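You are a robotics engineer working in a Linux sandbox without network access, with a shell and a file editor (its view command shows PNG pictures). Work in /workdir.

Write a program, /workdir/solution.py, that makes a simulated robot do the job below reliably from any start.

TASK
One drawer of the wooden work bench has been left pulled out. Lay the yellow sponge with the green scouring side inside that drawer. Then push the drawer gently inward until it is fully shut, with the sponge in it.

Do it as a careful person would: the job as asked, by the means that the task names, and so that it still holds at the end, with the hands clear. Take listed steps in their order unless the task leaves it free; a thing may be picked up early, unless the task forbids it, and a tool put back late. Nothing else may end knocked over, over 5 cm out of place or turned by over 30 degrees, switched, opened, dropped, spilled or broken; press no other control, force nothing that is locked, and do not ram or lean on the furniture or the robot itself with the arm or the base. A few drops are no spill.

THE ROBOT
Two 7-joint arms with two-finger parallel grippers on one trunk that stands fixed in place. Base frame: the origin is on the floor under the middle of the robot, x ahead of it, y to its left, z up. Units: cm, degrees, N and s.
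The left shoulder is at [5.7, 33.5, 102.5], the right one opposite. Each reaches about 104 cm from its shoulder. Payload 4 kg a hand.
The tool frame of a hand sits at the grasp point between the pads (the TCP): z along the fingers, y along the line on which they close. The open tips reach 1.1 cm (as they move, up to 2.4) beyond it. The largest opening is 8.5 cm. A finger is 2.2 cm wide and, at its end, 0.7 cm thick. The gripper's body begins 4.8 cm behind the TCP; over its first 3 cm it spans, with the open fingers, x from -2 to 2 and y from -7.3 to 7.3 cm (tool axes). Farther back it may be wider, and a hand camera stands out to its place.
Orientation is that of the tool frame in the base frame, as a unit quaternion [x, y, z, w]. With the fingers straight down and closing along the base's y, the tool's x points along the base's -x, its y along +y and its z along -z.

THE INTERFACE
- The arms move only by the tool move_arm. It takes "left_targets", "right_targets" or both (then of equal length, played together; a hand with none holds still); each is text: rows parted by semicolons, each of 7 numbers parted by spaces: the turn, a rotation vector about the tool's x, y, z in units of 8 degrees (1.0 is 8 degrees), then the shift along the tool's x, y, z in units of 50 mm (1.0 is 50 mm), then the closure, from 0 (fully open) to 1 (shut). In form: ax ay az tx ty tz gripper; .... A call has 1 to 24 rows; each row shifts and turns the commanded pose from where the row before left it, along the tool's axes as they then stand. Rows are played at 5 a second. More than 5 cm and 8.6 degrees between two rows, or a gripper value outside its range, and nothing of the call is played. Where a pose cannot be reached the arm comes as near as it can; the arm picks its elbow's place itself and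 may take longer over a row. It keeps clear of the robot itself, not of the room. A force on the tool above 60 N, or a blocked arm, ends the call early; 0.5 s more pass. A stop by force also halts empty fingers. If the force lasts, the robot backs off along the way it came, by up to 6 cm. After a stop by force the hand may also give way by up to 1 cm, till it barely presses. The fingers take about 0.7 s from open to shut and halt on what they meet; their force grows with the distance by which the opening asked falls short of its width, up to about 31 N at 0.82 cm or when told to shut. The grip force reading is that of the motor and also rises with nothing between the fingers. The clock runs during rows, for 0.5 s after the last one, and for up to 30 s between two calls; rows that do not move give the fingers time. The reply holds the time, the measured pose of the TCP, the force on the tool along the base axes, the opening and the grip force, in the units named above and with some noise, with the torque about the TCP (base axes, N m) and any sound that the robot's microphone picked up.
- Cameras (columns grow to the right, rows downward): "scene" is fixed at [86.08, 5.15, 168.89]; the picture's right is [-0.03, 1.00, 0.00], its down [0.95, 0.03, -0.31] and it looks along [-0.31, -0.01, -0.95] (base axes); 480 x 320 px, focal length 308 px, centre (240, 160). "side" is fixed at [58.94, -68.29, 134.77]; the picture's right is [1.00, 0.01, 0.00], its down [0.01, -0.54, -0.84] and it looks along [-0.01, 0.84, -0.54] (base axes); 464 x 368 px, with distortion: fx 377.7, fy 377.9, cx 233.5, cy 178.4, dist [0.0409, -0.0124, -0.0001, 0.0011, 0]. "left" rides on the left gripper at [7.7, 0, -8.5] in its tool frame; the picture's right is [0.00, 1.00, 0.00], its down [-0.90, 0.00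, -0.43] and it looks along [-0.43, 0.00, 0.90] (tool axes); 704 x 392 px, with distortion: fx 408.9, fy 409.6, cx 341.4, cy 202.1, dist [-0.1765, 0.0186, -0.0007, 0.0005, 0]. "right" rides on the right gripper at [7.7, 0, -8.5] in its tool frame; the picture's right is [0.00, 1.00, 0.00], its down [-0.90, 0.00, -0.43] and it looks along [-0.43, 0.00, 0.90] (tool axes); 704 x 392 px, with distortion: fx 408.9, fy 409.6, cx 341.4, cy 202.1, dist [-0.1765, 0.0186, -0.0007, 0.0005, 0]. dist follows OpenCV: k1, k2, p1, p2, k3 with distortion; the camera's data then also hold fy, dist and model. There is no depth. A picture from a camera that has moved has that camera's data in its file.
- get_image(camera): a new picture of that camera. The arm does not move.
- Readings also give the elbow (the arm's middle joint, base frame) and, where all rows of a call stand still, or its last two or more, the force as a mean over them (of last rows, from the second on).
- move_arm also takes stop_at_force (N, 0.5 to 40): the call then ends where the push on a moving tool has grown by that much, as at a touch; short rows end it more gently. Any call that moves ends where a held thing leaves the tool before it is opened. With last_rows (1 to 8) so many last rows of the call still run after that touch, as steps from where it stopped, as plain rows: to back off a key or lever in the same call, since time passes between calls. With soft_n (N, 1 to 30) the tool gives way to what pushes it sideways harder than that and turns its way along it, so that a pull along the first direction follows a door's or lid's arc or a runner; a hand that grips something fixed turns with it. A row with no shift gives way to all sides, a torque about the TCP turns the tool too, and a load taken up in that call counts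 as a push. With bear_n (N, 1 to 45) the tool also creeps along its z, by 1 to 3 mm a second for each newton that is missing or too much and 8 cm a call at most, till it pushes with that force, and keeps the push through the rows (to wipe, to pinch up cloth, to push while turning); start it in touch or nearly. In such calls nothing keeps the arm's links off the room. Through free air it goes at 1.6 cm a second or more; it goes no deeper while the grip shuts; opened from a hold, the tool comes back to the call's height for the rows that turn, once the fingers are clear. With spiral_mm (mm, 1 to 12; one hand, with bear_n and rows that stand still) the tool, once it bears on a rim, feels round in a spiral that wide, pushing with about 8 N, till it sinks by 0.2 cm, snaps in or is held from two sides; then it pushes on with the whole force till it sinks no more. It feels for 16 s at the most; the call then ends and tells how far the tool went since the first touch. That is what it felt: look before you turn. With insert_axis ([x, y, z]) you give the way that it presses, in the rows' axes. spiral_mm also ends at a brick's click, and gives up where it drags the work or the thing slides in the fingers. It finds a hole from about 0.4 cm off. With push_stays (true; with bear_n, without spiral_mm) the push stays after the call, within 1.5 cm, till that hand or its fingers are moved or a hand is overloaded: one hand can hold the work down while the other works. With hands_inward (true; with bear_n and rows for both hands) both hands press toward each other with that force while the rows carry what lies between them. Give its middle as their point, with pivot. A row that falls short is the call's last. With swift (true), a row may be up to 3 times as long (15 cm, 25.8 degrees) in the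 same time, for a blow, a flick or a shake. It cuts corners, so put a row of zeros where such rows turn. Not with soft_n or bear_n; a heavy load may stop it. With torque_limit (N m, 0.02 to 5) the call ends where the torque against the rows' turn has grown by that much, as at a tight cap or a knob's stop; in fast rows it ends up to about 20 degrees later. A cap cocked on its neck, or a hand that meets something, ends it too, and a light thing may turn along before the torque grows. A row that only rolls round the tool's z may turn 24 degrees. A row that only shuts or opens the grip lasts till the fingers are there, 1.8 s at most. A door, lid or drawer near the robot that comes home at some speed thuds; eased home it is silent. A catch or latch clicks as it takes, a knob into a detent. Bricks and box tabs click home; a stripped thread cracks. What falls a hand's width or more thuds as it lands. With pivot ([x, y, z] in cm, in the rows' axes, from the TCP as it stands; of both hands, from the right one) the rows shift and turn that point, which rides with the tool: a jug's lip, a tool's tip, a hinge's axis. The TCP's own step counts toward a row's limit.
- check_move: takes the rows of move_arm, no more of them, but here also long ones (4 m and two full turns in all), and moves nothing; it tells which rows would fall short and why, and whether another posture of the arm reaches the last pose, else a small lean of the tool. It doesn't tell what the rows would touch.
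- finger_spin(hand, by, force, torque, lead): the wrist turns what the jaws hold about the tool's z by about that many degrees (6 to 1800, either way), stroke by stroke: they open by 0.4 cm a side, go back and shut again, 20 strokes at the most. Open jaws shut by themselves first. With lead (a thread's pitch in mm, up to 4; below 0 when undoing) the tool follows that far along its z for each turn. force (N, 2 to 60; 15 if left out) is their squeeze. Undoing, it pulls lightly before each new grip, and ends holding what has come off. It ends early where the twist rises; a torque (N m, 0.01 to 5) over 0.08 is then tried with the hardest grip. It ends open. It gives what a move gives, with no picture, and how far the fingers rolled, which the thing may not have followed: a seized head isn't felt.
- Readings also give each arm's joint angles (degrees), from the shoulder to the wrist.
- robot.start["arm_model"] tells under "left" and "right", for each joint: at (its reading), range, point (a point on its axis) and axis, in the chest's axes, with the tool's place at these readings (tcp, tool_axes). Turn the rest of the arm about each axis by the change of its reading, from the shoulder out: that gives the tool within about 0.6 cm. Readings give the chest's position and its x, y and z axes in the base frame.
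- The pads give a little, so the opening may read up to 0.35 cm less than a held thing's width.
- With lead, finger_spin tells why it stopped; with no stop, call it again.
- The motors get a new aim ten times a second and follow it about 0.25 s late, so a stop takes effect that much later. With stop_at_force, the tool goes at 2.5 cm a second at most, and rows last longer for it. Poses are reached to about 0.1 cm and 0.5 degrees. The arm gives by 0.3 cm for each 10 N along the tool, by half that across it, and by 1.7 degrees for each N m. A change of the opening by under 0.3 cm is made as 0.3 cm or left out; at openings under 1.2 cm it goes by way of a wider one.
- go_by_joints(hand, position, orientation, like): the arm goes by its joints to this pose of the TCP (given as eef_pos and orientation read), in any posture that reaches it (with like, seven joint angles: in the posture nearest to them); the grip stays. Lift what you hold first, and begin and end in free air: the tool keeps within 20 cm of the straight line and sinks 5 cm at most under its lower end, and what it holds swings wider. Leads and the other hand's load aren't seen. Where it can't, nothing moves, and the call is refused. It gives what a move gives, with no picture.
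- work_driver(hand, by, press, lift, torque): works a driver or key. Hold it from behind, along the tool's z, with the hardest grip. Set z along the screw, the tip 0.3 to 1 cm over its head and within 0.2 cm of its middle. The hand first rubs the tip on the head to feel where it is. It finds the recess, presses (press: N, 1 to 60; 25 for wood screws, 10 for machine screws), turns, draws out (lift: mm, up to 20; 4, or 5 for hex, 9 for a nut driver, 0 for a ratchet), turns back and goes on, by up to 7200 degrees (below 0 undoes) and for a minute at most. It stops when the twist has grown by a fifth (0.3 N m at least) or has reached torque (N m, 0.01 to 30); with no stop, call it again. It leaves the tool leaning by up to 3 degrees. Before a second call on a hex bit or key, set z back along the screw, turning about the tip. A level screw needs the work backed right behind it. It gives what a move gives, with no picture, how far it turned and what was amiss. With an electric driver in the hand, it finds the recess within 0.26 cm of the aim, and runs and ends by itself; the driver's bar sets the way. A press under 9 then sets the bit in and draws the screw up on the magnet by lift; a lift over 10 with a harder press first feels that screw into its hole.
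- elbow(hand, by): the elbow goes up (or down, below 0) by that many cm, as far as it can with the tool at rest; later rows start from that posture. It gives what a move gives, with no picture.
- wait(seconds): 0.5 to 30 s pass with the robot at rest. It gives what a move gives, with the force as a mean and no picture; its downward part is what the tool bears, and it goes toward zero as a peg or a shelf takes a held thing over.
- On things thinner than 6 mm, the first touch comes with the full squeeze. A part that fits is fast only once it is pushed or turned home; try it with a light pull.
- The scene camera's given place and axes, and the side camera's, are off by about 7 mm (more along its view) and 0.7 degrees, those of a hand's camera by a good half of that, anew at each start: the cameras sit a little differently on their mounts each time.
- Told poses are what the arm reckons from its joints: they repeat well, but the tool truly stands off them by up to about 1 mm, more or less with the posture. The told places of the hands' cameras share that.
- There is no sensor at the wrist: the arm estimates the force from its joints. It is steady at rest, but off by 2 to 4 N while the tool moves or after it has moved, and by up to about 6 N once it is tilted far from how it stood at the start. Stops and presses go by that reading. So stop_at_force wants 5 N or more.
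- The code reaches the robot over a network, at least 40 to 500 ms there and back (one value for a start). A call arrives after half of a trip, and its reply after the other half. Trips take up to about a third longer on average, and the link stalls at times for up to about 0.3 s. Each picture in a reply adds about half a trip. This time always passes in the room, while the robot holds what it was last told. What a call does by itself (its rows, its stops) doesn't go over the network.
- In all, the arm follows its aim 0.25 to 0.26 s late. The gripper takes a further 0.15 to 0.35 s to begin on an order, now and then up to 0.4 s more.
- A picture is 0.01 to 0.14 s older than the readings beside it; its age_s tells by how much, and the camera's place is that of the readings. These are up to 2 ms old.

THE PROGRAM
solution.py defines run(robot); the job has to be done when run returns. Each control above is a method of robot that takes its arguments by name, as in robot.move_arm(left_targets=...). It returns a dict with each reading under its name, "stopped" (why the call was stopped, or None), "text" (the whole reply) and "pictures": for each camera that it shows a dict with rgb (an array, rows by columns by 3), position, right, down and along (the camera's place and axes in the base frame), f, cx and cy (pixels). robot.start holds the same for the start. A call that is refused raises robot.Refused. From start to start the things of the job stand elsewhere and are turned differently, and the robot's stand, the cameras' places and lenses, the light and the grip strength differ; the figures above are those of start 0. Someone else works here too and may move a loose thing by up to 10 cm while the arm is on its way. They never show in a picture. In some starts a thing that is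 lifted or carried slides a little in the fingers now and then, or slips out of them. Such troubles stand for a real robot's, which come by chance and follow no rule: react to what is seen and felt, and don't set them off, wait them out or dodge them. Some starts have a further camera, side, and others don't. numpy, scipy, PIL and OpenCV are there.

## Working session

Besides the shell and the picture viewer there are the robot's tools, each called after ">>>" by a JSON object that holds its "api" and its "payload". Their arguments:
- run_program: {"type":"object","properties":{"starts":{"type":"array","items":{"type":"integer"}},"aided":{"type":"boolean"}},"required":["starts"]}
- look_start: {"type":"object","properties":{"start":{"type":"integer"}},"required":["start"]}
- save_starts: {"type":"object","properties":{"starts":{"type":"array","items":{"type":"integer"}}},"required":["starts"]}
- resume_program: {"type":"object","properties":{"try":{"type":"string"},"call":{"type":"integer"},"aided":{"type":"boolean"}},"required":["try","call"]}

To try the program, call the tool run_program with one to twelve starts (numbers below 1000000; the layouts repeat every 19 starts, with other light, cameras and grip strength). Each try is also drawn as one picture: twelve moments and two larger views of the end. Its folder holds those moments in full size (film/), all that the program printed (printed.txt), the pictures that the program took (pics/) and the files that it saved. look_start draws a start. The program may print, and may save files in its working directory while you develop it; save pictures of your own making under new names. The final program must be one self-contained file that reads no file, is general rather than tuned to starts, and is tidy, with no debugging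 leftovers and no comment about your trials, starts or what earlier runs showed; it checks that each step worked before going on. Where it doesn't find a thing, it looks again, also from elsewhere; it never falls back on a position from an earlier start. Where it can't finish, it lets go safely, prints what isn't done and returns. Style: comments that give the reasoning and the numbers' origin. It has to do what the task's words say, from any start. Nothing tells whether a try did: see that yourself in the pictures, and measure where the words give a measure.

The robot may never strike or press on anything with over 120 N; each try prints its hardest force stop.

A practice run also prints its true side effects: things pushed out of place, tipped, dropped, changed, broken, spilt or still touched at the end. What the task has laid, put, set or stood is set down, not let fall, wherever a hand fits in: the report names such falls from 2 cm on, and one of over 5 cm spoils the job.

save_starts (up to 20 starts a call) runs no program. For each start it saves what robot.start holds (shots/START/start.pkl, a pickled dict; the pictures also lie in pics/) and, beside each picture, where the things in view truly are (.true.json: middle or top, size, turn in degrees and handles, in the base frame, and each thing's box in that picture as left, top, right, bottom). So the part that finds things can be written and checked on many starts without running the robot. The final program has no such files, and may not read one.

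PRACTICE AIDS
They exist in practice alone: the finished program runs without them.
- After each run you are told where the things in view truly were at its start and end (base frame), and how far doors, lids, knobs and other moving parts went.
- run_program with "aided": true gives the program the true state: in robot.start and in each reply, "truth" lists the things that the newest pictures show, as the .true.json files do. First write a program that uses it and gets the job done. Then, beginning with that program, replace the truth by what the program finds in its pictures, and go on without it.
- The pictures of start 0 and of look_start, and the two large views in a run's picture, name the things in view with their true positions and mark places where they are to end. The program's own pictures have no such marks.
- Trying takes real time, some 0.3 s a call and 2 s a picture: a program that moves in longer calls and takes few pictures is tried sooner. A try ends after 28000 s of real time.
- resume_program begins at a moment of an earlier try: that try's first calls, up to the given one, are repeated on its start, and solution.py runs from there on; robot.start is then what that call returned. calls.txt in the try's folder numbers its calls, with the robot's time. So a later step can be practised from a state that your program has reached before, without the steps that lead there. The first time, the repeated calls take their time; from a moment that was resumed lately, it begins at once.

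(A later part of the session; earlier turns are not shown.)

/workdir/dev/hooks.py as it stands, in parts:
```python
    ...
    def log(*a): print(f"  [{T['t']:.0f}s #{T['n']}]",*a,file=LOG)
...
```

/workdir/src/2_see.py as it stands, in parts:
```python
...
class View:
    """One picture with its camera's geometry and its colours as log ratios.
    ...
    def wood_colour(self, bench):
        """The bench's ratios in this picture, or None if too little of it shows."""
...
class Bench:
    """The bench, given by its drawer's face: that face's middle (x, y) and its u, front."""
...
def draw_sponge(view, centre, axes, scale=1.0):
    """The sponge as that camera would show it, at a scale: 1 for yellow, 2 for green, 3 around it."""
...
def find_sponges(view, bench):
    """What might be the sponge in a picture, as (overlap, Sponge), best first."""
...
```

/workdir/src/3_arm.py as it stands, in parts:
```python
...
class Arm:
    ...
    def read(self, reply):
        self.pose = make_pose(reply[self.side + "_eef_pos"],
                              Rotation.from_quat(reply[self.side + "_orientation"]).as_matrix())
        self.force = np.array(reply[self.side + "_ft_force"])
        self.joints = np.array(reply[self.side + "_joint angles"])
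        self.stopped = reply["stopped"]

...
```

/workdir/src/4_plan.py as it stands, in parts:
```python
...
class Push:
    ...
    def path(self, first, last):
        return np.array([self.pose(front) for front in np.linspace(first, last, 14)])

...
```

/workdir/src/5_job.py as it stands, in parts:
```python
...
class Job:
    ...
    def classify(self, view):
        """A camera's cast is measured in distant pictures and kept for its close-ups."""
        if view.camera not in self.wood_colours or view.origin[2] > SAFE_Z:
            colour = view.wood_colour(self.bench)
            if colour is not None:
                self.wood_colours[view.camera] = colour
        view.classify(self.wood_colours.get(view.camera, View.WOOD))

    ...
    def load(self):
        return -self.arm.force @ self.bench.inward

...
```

```bash
cd /workdir && cut -c1-220 runs/041_start5004/log.txt | head -70; ls runs/041_start5004/pics | head -40
```

```text
  [0s #0] bench 4 [ 37.1 -13.4 -44.6 -23.5] 0.53
  [0s #0] bench 4 [ 37.1 -13.4 -44.6 -23.5] 0.53
  [0s #0] bench 4 [ 37.  -13.4 -44.6 -23.5] 0.53
  [0s #0] bench 4 [ 37.1 -13.4 -44.6 -23.5] 0.53
  [0s #0] sponges scene [(0.87, [64.7, -55.1, 79.6], 40, 'green up'), (0.87, [64.7, -55.0, 79.6], 42, 'green up')] 0.6s [65.4, -54.3, 79.6]
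  [0s #0] sponges right [(0.92, [66.2, -54.2, 79.6], 42, 'green up'), (0.92, [66.2, -54.2, 79.6], 42, 'green up')] 0.9s [65.4, -54.3, 79.6]
  [0s #0] sponges left [] 0.0s [65.4, -54.3, 79.6]
  [0s #0] sponges side [(0.93, [65.1, -53.4, 79.6], 39, 'green up'), (0.93, [65.1, -53.4, 79.6], 39, 'green up')] 1.0s [65.4, -54.3, 79.6]
  [11s #2] l [30.31, 42.43, 105.95] q [-1, -7, 18, 110, 2, 77, 159] F [0.1, -0.4, 0.5] w 8.53 0.0 
  [17s #4] r [37.84, -35.09, 102.74] q [3, 3, 7, 107, 0, 70, -32] F [0.3, 1.1, -0.5] w 8.53 0.0 
  [22s #5] r [37.1, -17.06, 103.04] q [14, 8, -14, 102, 2, 71, 76] F [-0.2, -0.3, 0.0] w 8.53 0.1 
  [24s #6] r [36.86, -13.32, 103.05] q [16, 10, -20, 99, 4, 72, 99] F [-1.6, -0.1, -0.3] w 8.53 0.0 
  [24s #7] bench 5 [ 37.4 -13.6 -44.4 -23.4] 0.49
  [24s #7] bench 1 [ 37.6 -13.7 -44.7 -23.5] 0.49
The drawer stands 25.5 cm out.
  [24s #9] sponges scene [(0.89, [64.8, -54.9, 79.6], 40, 'green up'), (0.66, [62.9, -69.4, 79.6], 132, 'green up')] 0.3s [65.4, -54.3, 79.6]
  [24s #9] sponges side [(0.92, [65.1, -53.3, 79.6], 39, 'green up'), (0.92, [65.1, -53.3, 79.6], 39, 'green up')] 0.8s [65.4, -54.3, 79.6]
  [30s #11] r [59.8, -48.05, 102.73] q [-19, 36, -6, 59, 3, 85, 149] F [-1.5, -0.6, -0.2] w 8.53 0.0 
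  [30s #12] sponges right [(0.87, [65.5, -54.5, 79.6], 41, 'green up'), (0.87, [65.5, -54.4, 79.6], 41, 'green up')] 1.3s [65.4, -54.3, 79.6]
  [30s #12] sponges right [(0.87, [65.5, -54.5, 79.6], 41, 'green up'), (0.87, [65.5, -54.4, 79.6], 41, 'green up')] 1.4s [65.4, -54.3, 79.6]
  [39s #14] r [57.3, -52.4, 102.91] q [-9, 32, 25, 67, -16, 80, 27] F [-0.8, 0.7, -1.7] w 8.53 0.1 
  [44s #15] r [54.66, -56.91, 103.0] q [1, 36, 57, 73, -37, 83, -94] F [0.3, 0.6, -0.5] w 8.53 0.1 
  [46s #16] r [54.41, -57.44, 103.09] q [2, 37, 60, 74, -39, 84, -109] F [-1.2, 2.6, 0.1] w 8.53 0.0 
  [46s #17] sponges right [(0.88, [65.7, -54.1, 79.6], 40, 'green up'), (0.88, [65.7, -54.1, 79.6], 41, 'green up')] 1.3s [65.4, -54.3, 79.6]
  [53s #19] r [60.47, -49.4, 103.02] q [-1, 35, 29, 64, -15, 80, 4] F [-1.4, 0.5, -1.3] w 8.53 0.1 
  [57s #20] r [65.37, -42.95, 102.99] q [-4, 42, 6, 48, 4, 89, 98] F [-0.8, -0.5, 0.2] w 8.53 0.0 
  [57s #21] sponges right [(0.88, [65.4, -54.3, 79.6], 41, 'green up'), (0.79, [104.9, -56.7, 82.5], 147, 'on its end')] 1.0s [65.4, -54.3, 79.6]
  [63s #23] r [63.56, -52.35, 88.45] q [14, 38, 29, 105, 44, 13, 96] F [-0.7, 0.2, 0.7] w 8.53 0.0 
  [63s #24] sponges right [(0.88, [65.7, -54.1, 79.6], 40, 'green up'), (0.88, [65.5, -54.3, 79.6], 40, 'green up')] 1.5s [65.4, -54.3, 79.6]
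Sliding the sponge by 8 cm.
  [66s #25] r [63.59, -52.37, 88.46] q [14, 38, 29, 105, 44, 13, 96] F [-0.4, 0.0, 0.9] w 4.51 0.1 
  [70s #26] r [66.78, -55.4, 83.19] q [9, 48, 28, 99, 43, 10, 94] F [-1.1, 1.7, 0.9] w 4.51 0.2 
  [74s #27] r [59.3, -52.63, 83.06] q [23, 46, 44, 115, 43, -2, 89] F [1.0, -0.8, 2.8] w 4.51 0.4 
  [76s #28] r [59.23, -52.64, 86.97] q [20, 39, 38, 114, 45, 6, 91] F [-2.0, 1.2, -1.1] w 4.51 0.0 
  [77s #29] r [59.24, -52.61, 86.98] q [20, 39, 38, 114, 45, 6, 91] F [-2.0, 1.3, -1.2] w 8.53 0.1 
  [80s #31] r [52.56, -46.43, 103.08] q [-20, 25, -7, 77, 3, 78, 149] F [-1.8, 0.1, 0.4] w 8.53 0.0 
  [80s #32] sponges right [(0.88, [58.1, -51.7, 79.6], 40, 'green up'), (0.88, [58.1, -51.7, 79.6], 40, 'green up')] 1.9s [58.0, -51.6, 79.6]
  [80s #32] sponges right [(0.88, [58.1, -51.7, 79.6], 40, 'green up'), (0.88, [58.1, -51.7, 79.6], 40, 'green up')] 1.8s [58.0, -51.6, 79.6]
  [88s #34] r [57.98, -51.78, 87.48] q [-12, 42, 14, 78, -10, 61, 68] F [-0.7, 0.3, -0.5] w 8.53 0.1 
  [88s #34] grasp right [ 58.1 -51.7  80.6] [-140.    0.  180.] [56. 58. 33.]
  [88s #35] sponges right [(0.87, [63.1, -68.2, 82.5], 95, 'on its end'), (0.87, [63.1, -68.3, 82.5], 94, 'on its end')] 1.3s [58.0, -51.6, 79.6]
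The sponge is no longer where it was.
  [88s #37] sponges scene [] 0.0s [58.0, -51.6, 79.6]
  [88s #37] sponges side [(0.93, [57.7, -50.6, 79.6], 38, 'green up'), (0.93, [57.7, -50.6, 79.6], 39, 'green up')] 0.8s [58.0, -51.6, 79.6]
  [95s #39] r [52.26, -45.32, 103.02] q [-21, 24, -9, 78, 3, 77, 148] F [0.1, -0.3, 0.5] w 8.53 0.1 
  [95s #40] sponges right [(0.88, [58.1, -51.7, 79.6], 40, 'green up'), (0.88, [58.1, -51.7, 79.6], 40, 'green up')] 1.8s [58.0, -51.6, 79.6]
  [95s #40] sponges right [(0.88, [58.1, -51.7, 79.6], 40, 'green up'), (0.88, [58.1, -51.7, 79.6], 40, 'green up')] 1.8s [58.0, -51.6, 79.6]
  [103s #42] r [58.01, -51.77, 87.57] q [-12, 42, 14, 78, -11, 62, 68] F [-0.7, 0.6, -0.3] w 8.53 0.0 
  [103s #42] grasp right [ 58.1 -51.7  80.6] [-140.    0.  180.] [56. 58. 33.]
  [103s #43] sponges right [(0.87, [63.1, -68.2, 82.5], 96, 'on its end'), (0.87, [63.1, -68.2, 82.5], 97, 'on its end')] 1.4s [58.0, -51.6, 79.6]
The sponge is no longer where it was.
  [103s #45] sponges scene [] 0.0s [58.0, -51.6, 79.6]
  [103s #45] sponges side [(0.93, [57.7, -50.6, 79.6], 38, 'green up'), (0.93, [57.7, -50.6, 79.6], 39, 'green up')] 0.9s [58.0, -51.6, 79.6]
  [110s #47] r [52.31, -45.15, 102.92] q [-20, 24, -8, 79, 4, 77, 147] F [-1.4, 0.3, 0.6] w 8.53 0.0 
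  [110s #48] sponges right [(0.88, [58.1, -51.7, 79.6], 41, 'green up'), (0.88, [58.1, -51.7, 79.6], 41, 'green up')] 1.9s [58.0, -51.6, 79.6]
  [110s #48] sponges right [(0.88, [58.1, -51.7, 79.6], 41, 'green up'), (0.88, [58.1, -51.7, 79.6], 41, 'green up')] 1.8s [58.0, -51.6, 79.6]
  [118s #50] r [58.09, -51.68, 87.6] q [-12, 42, 14, 78, -10, 62, 69] F [-2.2, 0.2, -1.8] w 8.53 0.1 
  [118s #50] grasp right [ 58.1 -51.7  80.6] [-139.    0.  180.] [56. 58. 34.]
  [118s #51] sponges right [(0.87, [63.2, -68.4, 82.5], 97, 'on its end'), (0.87, [62.9, -68.4, 82.5], 79, 'on its end')] 1.4s [58.0, -51.6, 79.6]
The sponge is no longer where it was.
  [118s #53] sponges scene [] 0.0s [58.0, -51.6, 79.6]
  [118s #53] sponges side [(0.93, [57.7, -50.6, 79.6], 39, 'green up'), (0.93, [57.6, -50.6, 79.6], 39, 'green up')] 0.8s [58.0, -51.6, 79.6]
  [126s #55] r [52.16, -45.31, 102.94] q [-20, 24, -8, 79, 4, 77, 147] F [-0.9, 1.2, 0.2] w 8.53 0.2 
  [126s #56] sponges right [(0.88, [58.0, -51.7, 79.6], 40, 'green up'), (0.88, [58.1, -51.6, 79.6], 40, 'green up')] 1.8s [58.0, -51.6, 79.6]
  [126s #56] sponges right [(0.88, [58.0, -51.7, 79.6], 40, 'green up'), (0.88, [58.1, -51.6, 79.6], 40, 'green up')] 1.8s [58.0, -51.6, 79.6]
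  [134s #58] r [58.08, -51.63, 87.58] q [-12, 42, 14, 78, -11, 61, 68] F [0.4, 0.4, 0.0] w 8.53 0.1 
  [134s #58] grasp right [ 58.  -51.7  80.6] [-140.    0.  180.] [56. 58. 33.]
  [134s #59] sponges right [(0.87, [63.1, -68.3, 82.5], 96, 'on its end'), (0.87, [63.1, -68.1, 82.5], 95, 'on its end')] 1.3s [58.0, -51.6, 79.6]
The sponge is no longer where it was.
  [134s #61] sponges scene [] 0.0s [58.0, -51.6, 79.6]
000_left.json
000_left.png
000_right.json
000_right.png
000_scene.json
000_scene.png
000_side.json
000_side.png
010_right.json
010_right.png
011_scene.json
011_scene.png
012_side.json
012_side.png
016_right.json
016_right.png
023_right.json
023_right.png
028_right.json
028_right.png
032_right.json
032_right.png
043_right.json
043_right.png
047_right.json
047_right.png
048_scene.json
048_scene.png
049_side.json
049_side.png
053_right.json
053_right.png
057_right.json
057_right.png
058_scene.json
058_scene.png
059_side.json
059_side.png
062_right.json
062_right.png
```

View /workdir/runs/041_start5004/film.png

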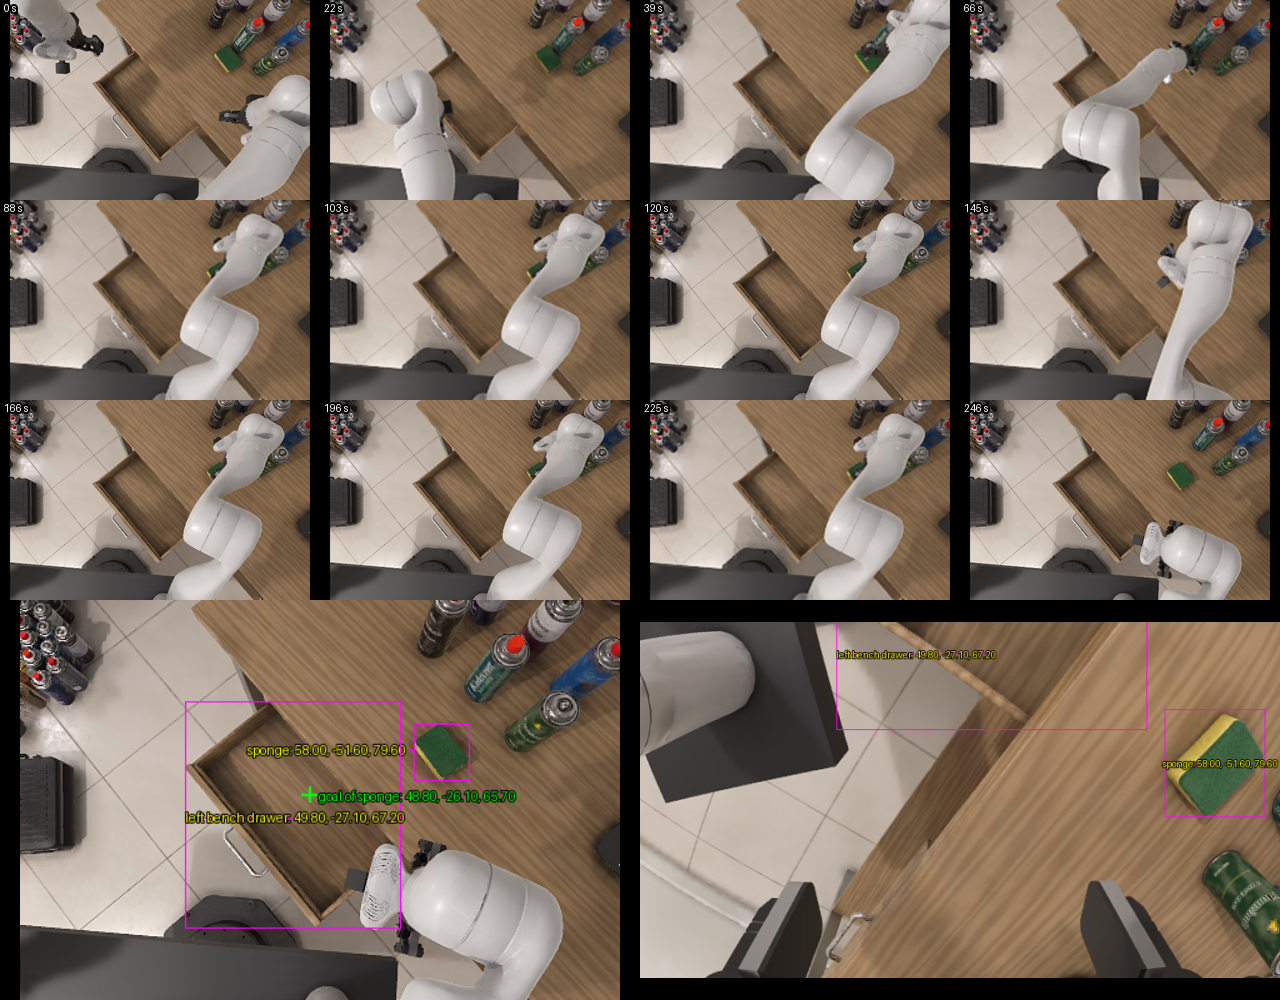

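```bash
cd /workdir && cat dev/base.py | head -40; cat dev/mont.py | head -20; python3 dev/mont.py 2>/dev/null; python3 - <<'E'
import cv2,numpy as np
d='/workdir/runs/041_start5004/pics/'
ims=[cv2.imread(d+n) for n in ('047_right.png','043_right.png','032_right.png','016_right.png')]
cv2.imwrite('/workdir/dev/a.png',np.vstack([np.hstack(ims[:2]),np.hstack(ims[2:])]))
E
```

```text
import numpy as np, cv2
from scipy.spatial.transform import Rotation as Rot
UP=np.array([0,0,1.])
def project(pic,P):
    d=np.asarray(P,float)-pic['position']
    z=d@pic['along']; zz=np.maximum(z,1e-3)
    x=d@pic['right']/zz; y=d@pic['down']/zz
    r2=x*x+y*y
    if pic.get('dist') is not None:
        k1,k2,p1,p2,k3=pic['dist']; g=1+r2*(k1+r2*(k2+r2*k3))
        x,y=x*g+2*p1*x*y+p2*(r2+2*x*x), y*g+p1*(r2+2*y*y)+2*p2*x*y
    uv=np.stack([pic['cx']+pic['f']*x,pic['cy']+pic.get('fy',pic['f'])*y],-1)
    h,w=pic['rgb'].shape[:2]
    ok=(z>1)&(r2<2.2)&(uv[...,0]>=0)&(uv[...,0]<=w-1)&(uv[...,1]>=0)&(uv[...,1]<=h-1)
    return uv,ok
def rays(pic,uv):
    uv=np.asarray(uv,float).reshape(-1,1,2)
    K=np.array([[pic['f'],0,pic['cx']],[0,pic.get('fy',pic['f']),pic['cy']],[0,0,1]])
    d=pic.get('dist'); d=np.zeros(5) if d is None else np.asarray(d,float)
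    n=cv2.undistortPointsIter(uv,K,d,None,None,(3,30,1e-6)).reshape(-1,2)
    return n[:,:1]*pic['right']+n[:,1:]*pic['down']+pic['along']
def on_plane(pic,uv,z):
    r=rays(pic,uv); return pic['position']+r*((z-pic['position'][2])/r[:,2:])
def tool(yaw,lean=0):
    "fingers down, camera toward -heading; lean: fingertips forward"
    return Rot.from_euler('z',yaw,degrees=True).as_matrix()@Rot.from_euler('y',180-lean,degrees=True).as_matrix()
class Arm:
    def __init__(s,robot,side):
        s.robot=robot; s.side=side; s.grip=0.; s.take(robot.start)
    def take(s,r):
        s.r=r; s.p=np.array(r[s.side+'_eef_pos']); s.R=Rot.from_quat(r[s.side+'_orientation']).as_matrix()
        s.F=np.array(r[s.side+'_ft_force']); return r
    def rows(s,p,R,step=3.,turn=7.,grip=None):
        if grip is not None: s.grip=grip
        rv=Rot.from_matrix(s.R.T@R).as_rotvec(); d=np.asarray(p)-s.p
        n=max(1,int(np.ceil(max(np.linalg.norm(d)/step,np.degrees(np.linalg.norm(rv))/turn))))
        out=[]
        for k in range(n):
            Rk=s.R@Rot.from_rotvec(rv*k/n).as_matrix()
            out.append([*(np.degrees(rv)/n/8),*(Rk.T@d/n/5),s.grip])
import pickle,cv2,numpy as np,sys
def load(i): return pickle.load(open(f'/workdir/shots/{i}/start.pkl','rb'))
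def mont(ims,cols,size,labels=None):
    W,H=size; rows=(len(ims)+cols-1)//cols
    out=np.zeros((rows*H,cols*W,3),np.uint8)
    for k,im in enumerate(ims):
        s=min(W/im.shape[1],H/im.shape[0])
        r=cv2.resize(im,(int(im.shape[1]*s),int(im.shape[0]*s)),interpolation=cv2.INTER_AREA if s<1 else cv2.INTER_CUBIC).copy()
        if labels: cv2.putText(r,str(labels[k]),(4,16),0,0.55,(255,0,255),2)
        out[k//cols*H:k//cols*H+r.shape[0],k%cols*W:k%cols*W+r.shape[1]]=r
    return out
def save(n,im): cv2.imwrite(n,im[...,::-1])
if __name__=='__main__':
    S=[load(i) for i in range(19)]
    for i,s in enumerate(S):
        p=s['pictures']
        print(i,s['left_eef_pos'],s['right_eef_pos'],s['chest position'],s['left_orientation'],s['right_orientation'])
        for c in ('scene','side','left'):
            print('    ',c,p[c]['rgb'].shape,p[c]['position'],np.round(p[c]['along'],2),p[c]['f'],p[c].get('dist'),p[c].get('model'))
    save('dev/m_scene_a.png',mont([s['pictures']['scene']['rgb'] for s in S[:9]],3,(520,380),list(range(9))))
0 [52.67, 27.14, 99.02] [50.98, -18.81, 100.83] [0.0, -0.0, 102.48] [-0.001, 1.0, 0.0, 0.0] [0.0, 1.0, 0.0, -0.001]
     scene (320, 480, 3) [ 86.08   5.15 168.89] [-0.31 -0.01 -0.95] 308.5 None None
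     side (368, 464, 3) [ 58.94 -68.29 134.77] [-0.01  0.84 -0.54] 377.7 [ 0.0409 -0.0124 -0.0001  0.0011  0.    ] radial
     left (392, 704, 3) [ 44.98  27.06 107.46] [ 0.43  0.   -0.9 ] 408.9 [-0.1765  0.0186 -0.0007  0.0005  0.    ] radial
1 [42.99, 45.62, 106.01] [45.55, -6.59, 108.17] [-0.0, -0.02, 102.47] [0.001, 1.0, 0.0, 0.0] [0.001, 1.0, 0.0, 0.0]
     scene (320, 480, 3) [ 65.91  36.99 168.22] [-0.15 -0.24 -0.96] 438.9 None None
     side (368, 464, 3) [ 35.23  92.26 181.6 ] [ 0.1  -0.64 -0.76] 499.4 [ 0.0409 -0.0124 -0.0001  0.0011  0.    ] radial
     left (392, 704, 3) [ 35.35  45.65 114.42] [ 0.43  0.   -0.9 ] 408.9 [-0.1765  0.0186 -0.0007  0.0005  0.    ] radial
2 [49.7, 29.0, 101.84] [45.23, -7.85, 106.27] [0.01, 0.02, 102.48] [0.0, 1.0, 0.0, 0.0] [0.0, 1.0, 0.0, -0.001]
     scene (320, 480, 3) [ 68.79  25.53 166.43] [-0.2  -0.23 -0.95] 439.6 None None
     side (368, 464, 3) [ 33.41 -88.39 149.83] [ 0.11  0.86 -0.51] 499.4 [ 0.0409 -0.0124 -0.0001  0.0011  0.    ] radial
     left (392, 704, 3) [ 41.98  28.97 110.25] [ 0.43 -0.   -0.9 ] 408.9 [-0.1765  0.0186 -0.0007  0.0005  0.    ] radial
3 [55.19, 36.18, 99.26] [44.73, -10.75, 109.39] [-0.0, 0.02, 102.48] [-0.001, 1.0, 0.0, 0.0] [0.0, 1.0, 0.0, 0.0]
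     scene (320, 480, 3) [ 22.64  36.37 166.79] [ 0.28 -0.35 -0.89] 439.6 None None
     side (368, 464, 3) [ 36.14  87.12 128.48] [ 0.1  -0.89 -0.44] 497.0 [ 0.0409 -0.0124 -0.0001  0.0011  0.    ] radial
     left (392, 704, 3) [ 47.52  36.24 107.68] [ 0.43  0.   -0.9 ] 408.9 [-0.1765  0.0186 -0.0007  0.0005  0.    ] radial
4 [50.14, 40.3, 102.9] [37.27, -4.97, 102.8] [-0.02, -0.0, 102.48] [0.001, 1.0, 0.0, 0.0] [0.0, 1.0, 0.001, -0.001]
     scene (320, 480, 3) [ 60.29   3.34 172.39] [-0.07  0.23 -0.97] 385.3 None None
     side (368, 464, 3) [ 26.43 -48.26 185.75] [ 0.3   0.55 -0.78] 499.4 [ 0.0409 -0.0124 -0.0001  0.0011  0.    ] radial
     left (392, 704, 3) [ 42.4   40.32 111.31] [ 0.43  0.   -0.9 ] 408.9 [-0.1765  0.0186 -0.0007  0.0005  0.    ] radial
5 [51.04, 50.57, 102.33] [53.51, -9.16, 100.8] [0.01, -0.01, 102.5] [0.0, 1.0, 0.0, 0.0] [-0.001, 1.0, 0.001, 0.0]
     scene (320, 480, 3) [ 78.51   6.13 167.77] [-0.26  0.13 -0.96] 335.4 None None
     side (368, 464, 3) [ 10.14  58.82 151.94] [ 0.55 -0.41 -0.73] 499.4 [ 0.0409 -0.0124 -0.0001  0.0011  0.    ] radial
     left (392, 704, 3) [ 43.35  50.65 110.76] [ 0.43  0.   -0.9 ] 408.9 [-0.1765  0.0186 -0.0007  0.0005  0.    ] radial
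6 [42.05, 43.77, 109.81] [37.39, -4.3, 106.26] [0.0, 0.02, 102.48] [0.0, 1.0, 0.0, 0.0] [0.0, 1.0, 0.0, 0.0]
     scene (320, 480, 3) [ 59.16  28.64 170.55] [-0.14 -0.21 -0.97] 422.4 None None
     side (368, 464, 3) [ 70.32 -66.93 165.77] [-0.22  0.76 -0.61] 499.4 [ 0.0409 -0.0124 -0.0001  0.0011  0.    ] radial
     left (392, 704, 3) [ 34.41  43.78 118.23] [ 0.43  0.   -0.9 ] 408.9 [-0.1765  0.0186 -0.0007  0.0005  0.    ] radial
7 [54.17, -4.1, 107.24] [49.66, -56.58, 106.25] [0.01, 0.01, 102.49] [0.0, 1.0, 0.0, 0.0] [0.0, 1.0, -0.001, 0.0]
     scene (320, 480, 3) [ 17.72 -12.24 170.75] [ 0.31 -0.11 -0.94] 272.0 None None
     side (368, 464, 3) [ 82.06  55.77 174.23] [-0.35 -0.66 -0.66] 499.4 [ 0.0409 -0.0124 -0.0001  0.0011  0.    ] radial
     left (392, 704, 3) [ 46.42  -4.13 115.65] [ 0.43  0.   -0.9 ] 408.9 [-0.1765  0.0186 -0.0007  0.0005  0.    ] radial
8 [49.46, 22.65, 100.98] [31.66, -56.57, 105.01] [-0.0, -0.01, 102.48] [-0.001, 1.0, 0.001, 0.0] [0.0, 1.0, 0.0, 0.0]
     scene (320, 480, 3) [ 84.19   6.3  179.34] [-0.38 -0.23 -0.9 ] 353.6 None None
     side (368, 464, 3) [ 62.74 -72.27 166.48] [-0.13  0.56 -0.82] 434.6 [ 0.0409 -0.0124 -0.0001  0.0011  0.    ] radial
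     left (392, 704, 3) [ 41.75  22.68 109.42] [ 0.43  0.   -0.9 ] 408.9 [-0.1765  0.0186 -0.0007  0.0005  0.    ] radial
9 [46.51, 43.43, 101.74] [45.04, -9.19, 109.62] [-0.01, 0.0, 102.47] [0.001, 1.0, 0.0, 0.0] [0.0, 1.0, 0.0, 0.0]
     scene (320, 480, 3) [ 49.    25.97 171.01] [ 0.08 -0.2  -0.98] 439.6 None None
     side (368, 464, 3) [ 67.93 -51.22 133.79] [-0.14  0.82 -0.56] 416.9 [ 0.0409 -0.0124 -0.0001  0.0011  0.    ] radial
     left (392, 704, 3) [ 38.79  43.42 110.17] [ 0.43  0.   -0.9 ] 408.9 [-0.1765  0.0186 -0.0007  0.0005  0.    ] radial
10 [41.49, 19.8, 108.28] [51.25, -18.01, 104.7] [-0.01, -0.02, 102.47] [0.0, 1.0, 0.0, 0.0] [0.0, 1.0, -0.001, 0.0]
     scene (320, 480, 3) [ 23.34   4.83 172.23] [ 0.22 -0.09 -0.97] 273.2 None None
     side (368, 464, 3) [ 49.09  66.7  147.61] [-0.11 -0.75 -0.65] 477.8 [ 0.0409 -0.0124 -0.0001  0.0011  0.    ] radial
     left (392, 704, 3) [ 33.81  19.84 116.69] [ 0.43 -0.   -0.9 ] 408.9 [-0.1765  0.0186 -0.0007  0.0005  0.    ] radial
11 [48.84, 23.71, 101.69] [44.21, -12.63, 105.73] [0.01, -0.01, 102.49] [0.001, 1.0, 0.0, 0.0] [0.0, 1.0, 0.0, 0.001]
     scene (320, 480, 3) [ 87.02  -2.4  200.01] [-0.33  0.08 -0.94] 439.6 None None
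     side (368, 464, 3) [ 70.85 -44.1  149.58] [-0.27  0.58 -0.77] 499.4 [ 0.0409 -0.0124 -0.0001  0.0011  0.    ] radial
     left (392, 704, 3) [ 41.15  23.75 110.14] [ 0.43 -0.   -0.9 ] 408.9 [-0.1765  0.0186 -0.0007  0.0005  0.    ] radial
12 [51.6, 35.62, 100.67] [44.88, -60.19, 103.85] [0.01, -0.0, 102.48] [0.0, 1.0, 0.0, 0.0] [0.0, 1.0, -0.001, 0.0]
     scene (320, 480, 3) [ 40.41 -19.17 191.46] [ 0.04  0.2  -0.98] 439.6 None None
     side (368, 464, 3) [ -1.4   59.61 147.8 ] [ 0.52 -0.61 -0.59] 493.7 [ 0.0409 -0.0124 -0.0001  0.0011  0.    ] radial
     left (392, 704, 3) [ 43.94  35.57 109.08] [ 0.43  0.   -0.9 ] 408.9 [-0.1765  0.0186 -0.0007  0.0005  0.    ] radial
13 [53.07, 33.3, 101.42] [53.27, -10.92, 101.98] [0.01, 0.01, 102.49] [0.0, 1.0, 0.0, 0.0] [0.001, 1.0, 0.0, 0.001]
     scene (320, 480, 3) [ 22.45   7.98 203.99] [ 0.25  0.06 -0.97] 439.6 None None
     side (368, 464, 3) [ 76.36 -44.04 146.39] [-0.26  0.68 -0.68] 486.6 [ 0.0409 -0.0124 -0.0001  0.0011  0.    ] radial
     left (392, 704, 3) [ 45.35  33.27 109.84] [ 0.43 -0.   -0.9 ] 408.9 [-0.1765  0.0186 -0.0007  0.0005  0.    ] radial
14 [46.37, 28.35, 107.43] [43.68, -14.36, 106.2] [0.01, -0.0, 102.49] [0.001, 1.0, 0.001, 0.0] [0.0, 1.0, 0.0, 0.0]
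     scene (320, 480, 3) [ 69.01  17.97 173.13] [-0.18 -0.21 -0.96] 439.6 None None
     side (368, 464, 3) [ 65.57 -64.68 135.  ] [-0.14  0.8  -0.59] 391.1 [ 0.0409 -0.0124 -0.0001  0.0011  0.    ] radial
     left (392, 704, 3) [ 38.71  28.37 115.85] [ 0.43  0.   -0.9 ] 408.9 [-0.1765  0.0186 -0.0007  0.0005  0.    ] radial
15 [46.64, 27.99, 108.43] [42.26, -18.18, 106.42] [-0.0, -0.01, 102.49] [0.0, 1.0, 0.0, 0.0] [0.0, 1.0, 0.0, 0.001]
     scene (320, 480, 3) [ 79.77  -4.64 178.6 ] [-0.22  0.03 -0.98] 306.8 None None
     side (368, 464, 3) [ 65.02  62.19 158.89] [-0.13 -0.67 -0.73] 428.6 [ 0.0409 -0.0124 -0.0001  0.0011  0.    ] radial
     left (392, 704, 3) [ 38.95  28.01 116.86] [ 0.43 -0.   -0.9 ] 408.9 [-0.1765  0.0186 -0.0007  0.0005  0.    ] radial
16 [49.99, 37.82, 102.86] [52.83, -12.92, 100.1] [0.01, -0.01, 102.46] [0.0, 1.0, 0.0, 0.0] [0.0, 1.0, 0.002, 0.001]
     scene (320, 480, 3) [ 22.97  13.72 168.81] [ 0.28 -0.   -0.96] 306.1 None None
     side (368, 464, 3) [ 74.17  59.66 149.55] [-0.27 -0.62 -0.74] 499.4 [ 0.0409 -0.0124 -0.0001  0.0011  0.    ] radial
     left (392, 704, 3) [ 42.35  37.78 111.28] [ 0.43  0.   -0.9 ] 408.9 [-0.1765  0.0186 -0.0007  0.0005  0.    ] radial
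17 [54.17, 42.69, 102.51] [37.57, -0.68, 100.67] [0.02, 0.01, 102.48] [0.0, 1.0, 0.0, 0.0] [0.0, 1.0, 0.001, 0.0]
     scene (320, 480, 3) [ 55.6   20.5  170.59] [-0.09 -0.07 -0.99] 352.8 None None
     side (368, 464, 3) [ 34.85  85.67 139.22] [ 0.11 -0.82 -0.57] 436.6 [ 0.0409 -0.0124 -0.0001  0.0011  0.    ] radial
     left (392, 704, 3) [ 46.47  42.64 110.93] [ 0.43 -0.   -0.9 ] 408.9 [-0.1765  0.0186 -0.0007  0.0005  0.    ] radial
18 [48.67, 45.29, 99.8] [37.54, -3.09, 101.35] [-0.01, -0.01, 102.48] [0.0, 1.0, 0.0, 0.001] [-0.001, 1.0, 0.0, 0.001]
     scene (320, 480, 3) [ 66.69  28.28 167.61] [-0.17 -0.14 -0.98] 314.4 None None
     side (368, 464, 3) [ 45.9  -43.51 138.29] [-0.01  0.8  -0.61] 412.9 [ 0.0409 -0.0124 -0.0001  0.0011  0.    ] radial
     left (392, 704, 3) [ 40.93  45.29 108.18] [ 0.43  0.   -0.9 ] 408.9 [-0.1765  0.0186 -0.0007  0.0005  0.    ] radial
```

View /workdir/dev/a.png

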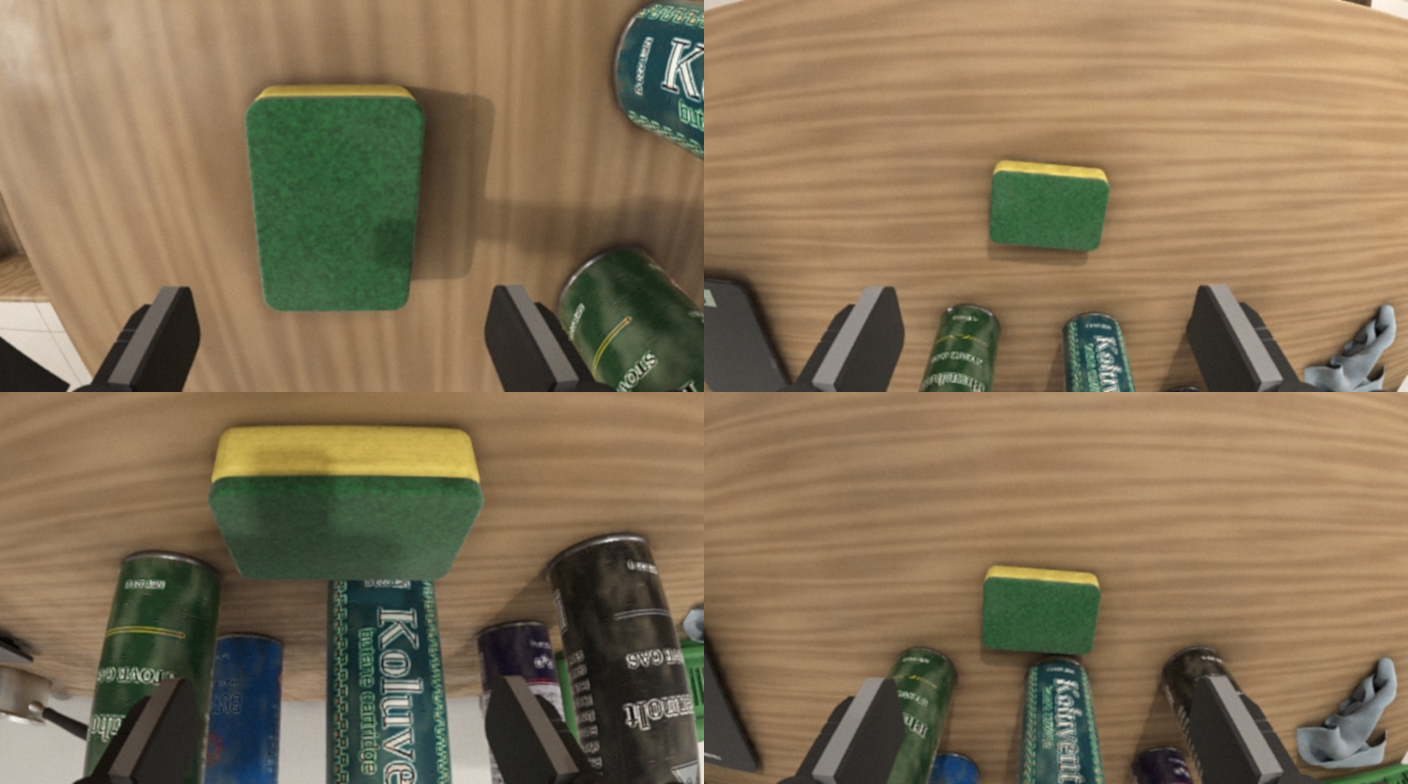

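```bash
cd /workdir && cat > dev/lp.py <<'E'
"load pictures of a run with the current code"
import json,cv2,numpy as np,sys,glob,re,os
src=''.join(open(f).read() for f in sorted(glob.glob('/workdir/src/[1-5]_*.py')))
exec(src)
def pic(path):
    j=json.load(open(path[:-4]+'.json')); j['rgb']=cv2.imread(path)[...,::-1]
    return View(os.path.basename(path)[4:-4],j)
def bench_of(d):
    f=d+'/log.txt' if os.path.exists(d+'/log.txt') else d+'/printed.txt'
    m=re.findall(r'bench 1 \[([^\]]*)\]',open(f).read())[-1]
    return Bench(*map(float,m.split()))
E
python3 - <<'E'
import sys; sys.path.insert(0,'/workdir/dev')
from lp import *
d='/workdir/runs/041_start5004'
print(open(d+'/pics/047_right.json').read()[:600])
b=bench_of(d); v0=pic(d+'/pics/043_right.png'); c=v0.wood_colour(b); print(c)
out=[]
for n in ('047','043'):
    v=pic(f'{d}/pics/{n}_right.png'); v.classify(c)
    F=find_sponges(v,b); print([(round(o,2),s.centre.round(1),s.rest) for o,s in F])
    s=[s for o,s in F if s.rest=='green up'][0]
    im=np.uint8(np.dstack([v.wood*80,255*(v.green+v.yellow),255*v.yellow]))
    L=draw_sponge(v,s.centre,s.axes)
    for k in (1,2,3): cv2.drawContours(im,cv2.findContours(np.uint8(L==k),1,2)[0],-1,(255,0,255),1)
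    out.append(im)
    print('ratios',np.median(v.ratios[L==2],0)-c+View.WOOD,np.median(v.ratios[L==1],0)-c+View.WOOD)
cv2.imwrite('/workdir/dev/a.png',np.hstack(out))
E
grep -h "sponges \(left\|right\)" runs/0{13,35,41}_*/log.txt | grep -v '#0\]' | grep -o '\[(0\.[0-9]*' | cut -c3- | sort | uniq -c | tr '\n' ' '
```

```text
{"position": [63.95, -46.71, 95.97], "right": [0.6415, -0.7672, 0.0024], "down": [-0.6915, -0.5769, 0.4348], "along": [-0.332, -0.2805, -0.9006], "f": 408.9, "cx": 341.4, "cy": 202.1, "fy": 409.6, "dist": [-0.1765, 0.0186, -0.0007, 0.0005, 0], "model": "radial", "age_s": 0.043}
[0.21499193 0.29403585]
[(np.float64(0.87), array([ 63.1, -68.2,  82.5]), 'on its end'), (np.float64(0.87), array([ 63.1, -68.1,  82.5]), 'on its end'), (np.float64(0.86), array([ 58.1, -51.5,  79.6]), 'green up'), (np.float64(0.86), array([ 58. , -51.4,  79.6]), 'green up'), (np.float64(0.75), array([ 62.4, -75.5,  81. ]), 'on its edge'), (np.float64(0.74), array([ 62.4, -75.4,  81. ]), 'on its edge'), (np.float64(0.61), array([ 63.1, -70.6,  79.6]), 'green up'), (np.float64(0.6), array([ 63.1, -70.5,  79.6]), 'green up'), (np.float64(0.51), array([ 57.3, -52.1,  82.5]), 'on its end'), (np.float64(0.51), array([ 57.3, -52. ,  82.5]), 'on its end'), (np.float64(0.44), array([ 55.8, -52.6,  81. ]), 'on its edge')]
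ratios [-0.5359425   0.45775804] [0.151273  0.6611972]
[(np.float64(0.88), array([ 58.1, -51.6,  79.6]), 'green up'), (np.float64(0.88), array([ 58.1, -51.7,  79.6]), 'green up'), (np.float64(0.88), array([ 58. , -51.7,  79.6]), 'green up'), (np.float64(0.88), array([ 58.1, -51.7,  79.6]), 'green up'), (np.float64(0.88), array([ 58.1, -51.6,  79.6]), 'green up'), (np.float64(0.82), array([ 63.8, -68.9,  82.5]), 'on its end'), (np.float64(0.67), array([ 64.6, -70.1,  79.6]), 'green up'), (np.float64(0.53), array([ 59.3, -53. ,  81. ]), 'on its edge'), (np.float64(0.53), array([ 59.4, -53.1,  81. ]), 'on its edge'), (np.float64(0.53), array([ 59.3, -53.1,  81. ]), 'on its edge'), (np.float64(0.52), array([ 59.6, -53.3,  81. ]), 'on its edge'), (np.float64(0.52), array([ 59.5, -53.4,  81. ]), 'on its edge'), (np.float64(0.52), array([ 57.4, -53. ,  82.5]), 'on its end'), (np.float64(0.52), array([ 57.5, -53.1,  82.5]), 'on its end'), (np.float64(0.52), array([ 57.5, -53.1,  82.5]), 'on its end'), (np.float64(0.52), array([ 57.2, -53.1,  82.5]), 'on its end'), (np.float64(0.52), array([ 57.3, -53.1,  82.5]), 'on its end')]
ratios [-0.53534365  0.4564393 ] [0.10951675 0.6376715 ]
      3 0.86      14 0.87      30 0.88       8 0.89      14 0.9      28 0.91      27 0.92      25 0.93      13 0.94      23 0.95      11 0.96       6 0.97 
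```

View /workdir/dev/a.png

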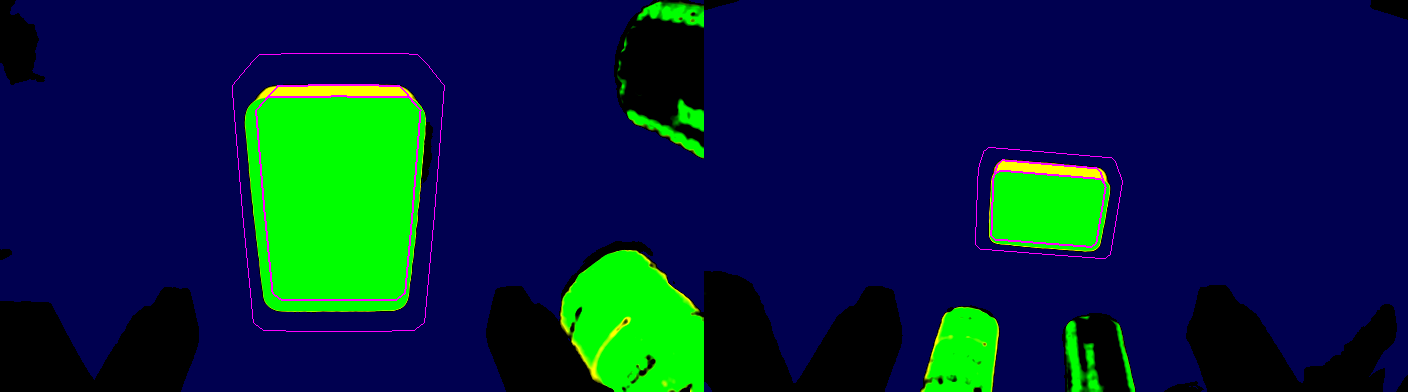

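```bash
cd /workdir && python3 - <<'E'
import json,glob
seen={}
for f in sorted(glob.glob('shots/*/pics/*.true.json')):
    k=int(f.split('/')[1])
    for t in json.load(open(f)) if isinstance(json.load(open(f)),list) else json.load(open(f)).get('things',[]):
        if t['name']=='sponge': seen[k]=t
for k in sorted(seen)[:22]: print(k,{a:b for a,b in seen[k].items() if a not in('box','name')})
print(set(str(t.get('size')) for t in seen.values()))
E
for d in runs/0{13,35,41}_*; do echo $d $(grep -h "sponges \(left\|right\)" $d/log.txt | grep -v '#0\]' | grep -o '\[(0\.[0-9]*' | cut -c3- | head -8| tr '\n' ' '); done
```

```text
0 {'centre': [89.8, -5.6, 79.6], 'corners': [[87.7, -0.6, 78.3], [86.0, -9.4, 79.7], [91.9, -10.6, 78.3], [93.6, -1.8, 78.3]], 'top_z': 81.2}
1 {'centre': [80.0, 19.0, 79.6], 'corners': [[79.0, 24.3, 80.9], [74.7, 20.1, 78.3], [81.0, 13.7, 78.3], [85.3, 17.9, 78.3]], 'top_z': 81.2}
2 {'centre': [75.7, 6.6, 79.6], 'corners': [[73.5, 11.5, 78.3], [72.0, 2.7, 80.9], [77.9, 1.7, 78.3], [79.4, 10.5, 78.3]], 'top_z': 81.2}
3 {'centre': [73.6, 9.8, 79.6], 'corners': [[76.5, 14.3, 79.7], [70.5, 14.2, 78.3], [70.7, 5.3, 78.3], [76.7, 5.4, 78.3]], 'top_z': 81.2}
4 {'centre': [87.2, 24.0, 79.6], 'corners': [[83.0, 27.4, 79.7], [82.5, 21.4, 78.3], [91.4, 20.6, 78.3], [91.9, 26.6, 78.3]], 'top_z': 81.2}
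5 {'centre': [84.8, 11.7, 79.6], 'corners': [[88.8, 15.3, 78.3], [79.9, 14.0, 78.3], [80.8, 8.1, 78.3], [89.7, 9.4, 80.9]], 'top_z': 81.2}
6 {'centre': [73.0, 15.8, 79.6], 'corners': [[75.5, 20.5, 80.9], [69.6, 20.0, 78.3], [70.5, 11.1, 78.3], [76.4, 11.6, 79.7]], 'top_z': 81.2}
7 {'centre': [65.4, -54.4, 79.6], 'corners': [[66.9, -49.2, 78.3], [60.1, -55.0, 78.3], [63.9, -59.6, 78.3], [70.8, -53.8, 79.7]], 'top_z': 81.2}
8 {'centre': [81.5, -28.5, 79.6], 'corners': [[81.2, -23.1, 78.3], [76.7, -30.9, 78.3], [81.8, -33.9, 78.3], [86.3, -26.1, 80.9]], 'top_z': 81.2}
9 {'centre': [84.2, 8.9, 79.6], 'corners': [[82.9, 14.1, 79.7], [79.9, 5.7, 80.9], [85.5, 3.7, 79.7], [88.5, 12.1, 78.3]], 'top_z': 81.2}
10 {'centre': [69.4, -15.3, 79.6], 'corners': [[72.6, -11.0, 79.7], [64.2, -14.0, 80.9], [66.2, -19.6, 78.3], [74.6, -16.6, 78.3]], 'top_z': 81.2}
11 {'centre': [71.9, -7.0, 79.6], 'corners': [[69.1, -2.4, 78.3], [68.7, -11.4, 78.3], [74.7, -11.6, 78.3], [75.1, -2.7, 79.7]], 'top_z': 81.2}
12 {'centre': [68.1, -14.4, 79.6], 'corners': [[66.7, -9.2, 79.7], [62.8, -13.7, 80.9], [69.5, -19.6, 78.3], [73.4, -15.1, 78.3]], 'top_z': 81.2}
13 {'centre': [80.5, 4.0, 79.6], 'corners': [[85.0, 6.9, 78.3], [76.1, 7.0, 78.3], [76.0, 1.1, 79.7], [84.9, 1.0, 80.9]], 'top_z': 81.2}
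14 {'centre': [82.3, -7.3, 79.6], 'corners': [[79.9, -2.5, 80.9], [76.9, -7.7, 78.3], [84.7, -12.1, 78.3], [87.7, -6.9, 78.3]], 'top_z': 81.2}
15 {'centre': [88.4, -28.2, 79.6], 'corners': [[92.1, -24.2, 78.3], [83.3, -26.3, 78.3], [84.7, -32.2, 78.3], [93.4, -30.1, 79.7]], 'top_z': 81.2}
16 {'centre': [69.8, 13.8, 79.6], 'corners': [[72.5, 18.5, 78.3], [64.5, 14.5, 80.9], [67.1, 9.1, 78.3], [75.1, 13.1, 78.3]], 'top_z': 81.2}
17 {'centre': [76.6, 17.4, 79.6], 'corners': [[77.4, 22.7, 78.3], [72.0, 20.1, 79.7], [75.8, 12.1, 80.9], [81.2, 14.7, 79.7]], 'top_z': 81.2}
18 {'centre': [77.7, 27.9, 79.6], 'corners': [[81.3, 31.9, 78.3], [72.6, 29.7, 78.3], [74.1, 23.9, 78.3], [82.8, 26.1, 80.9]], 'top_z': 81.2}
19 {'centre': [89.8, -5.6, 79.6], 'corners': [[87.7, -0.6, 78.3], [86.0, -9.4, 79.7], [91.9, -10.6, 78.3], [93.6, -1.8, 78.3]], 'top_z': 81.2}
20 {'centre': [80.0, 19.0, 79.6], 'corners': [[79.0, 24.3, 80.9], [74.7, 20.1, 78.3], [81.0, 13.7, 78.3], [85.3, 17.9, 78.3]], 'top_z': 81.2}
21 {'centre': [75.7, 6.6, 79.6], 'corners': [[73.5, 11.5, 78.3], [72.0, 2.7, 80.9], [77.9, 1.7, 78.3], [79.4, 10.5, 78.3]], 'top_z': 81.2}
{'None'}
runs/013_start10 0.92 0.92 0.92 0.9 0.9
runs/013_start11 0.93 0.93 0.94 0.93 0.93
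runs/013_start16 0.95 0.95 0.96 0.93 0.93
runs/013_start17 0.93 0.93 0.94 0.91 0.91
runs/013_start18 0.93 0.93 0.97 0.91 0.91
runs/013_start2 0.95 0.95 0.96 0.92 0.92
runs/013_start3 0.91 0.91 0.89 0.9 0.9
runs/013_start6 0.95 0.95 0.97 0.93 0.93
runs/013_start9 0.91 0.91 0.92 0.93 0.87 0.92 0.92 0.89
runs/035_start101 0.95 0.95 0.97 0.93 0.93
runs/035_start102 0.95 0.95 0.95 0.95 0.94 0.95 0.95 0.97
runs/035_start103 0.96 0.96 0.93 0.93 0.93
runs/035_start104 0.92 0.92 0.94 0.93 0.87 0.92 0.92 0.89
runs/035_start105 0.95 0.95 0.96 0.95 0.95
runs/035_start9 0.91 0.91 0.92 0.92 0.86 0.9 0.9 0.87
runs/041_start1000 0.91 0.91 0.88 0.92 0.92
runs/041_start10009 0.94 0.94 0.96 0.96 0.91 0.91 0.91
runs/041_start11010 0.95 0.95 0.94 0.95 0.93 0.93 0.93 0.94
runs/041_start12011 0.91 0.91 0.87 0.9 0.9
runs/041_start2001 0.94 0.94 0.95 0.92 0.92
runs/041_start3002 0.92 0.92 0.93 0.96 0.86 0.92 0.92 0.89
runs/041_start4003 0.91 0.91 0.95 0.91 0.91
runs/041_start5004 0.87 0.87 0.88 0.88 0.88 0.88 0.88 0.87
runs/041_start6005 0.96 0.96 0.92 0.92 0.92
runs/041_start7006 0.9 0.9 0.94 0.91 0.88 0.91 0.91
runs/041_start8007 0.92 0.92 0.86 0.91 0.91
runs/041_start9008 0.97 0.97 0.96 0.93 0.93
```

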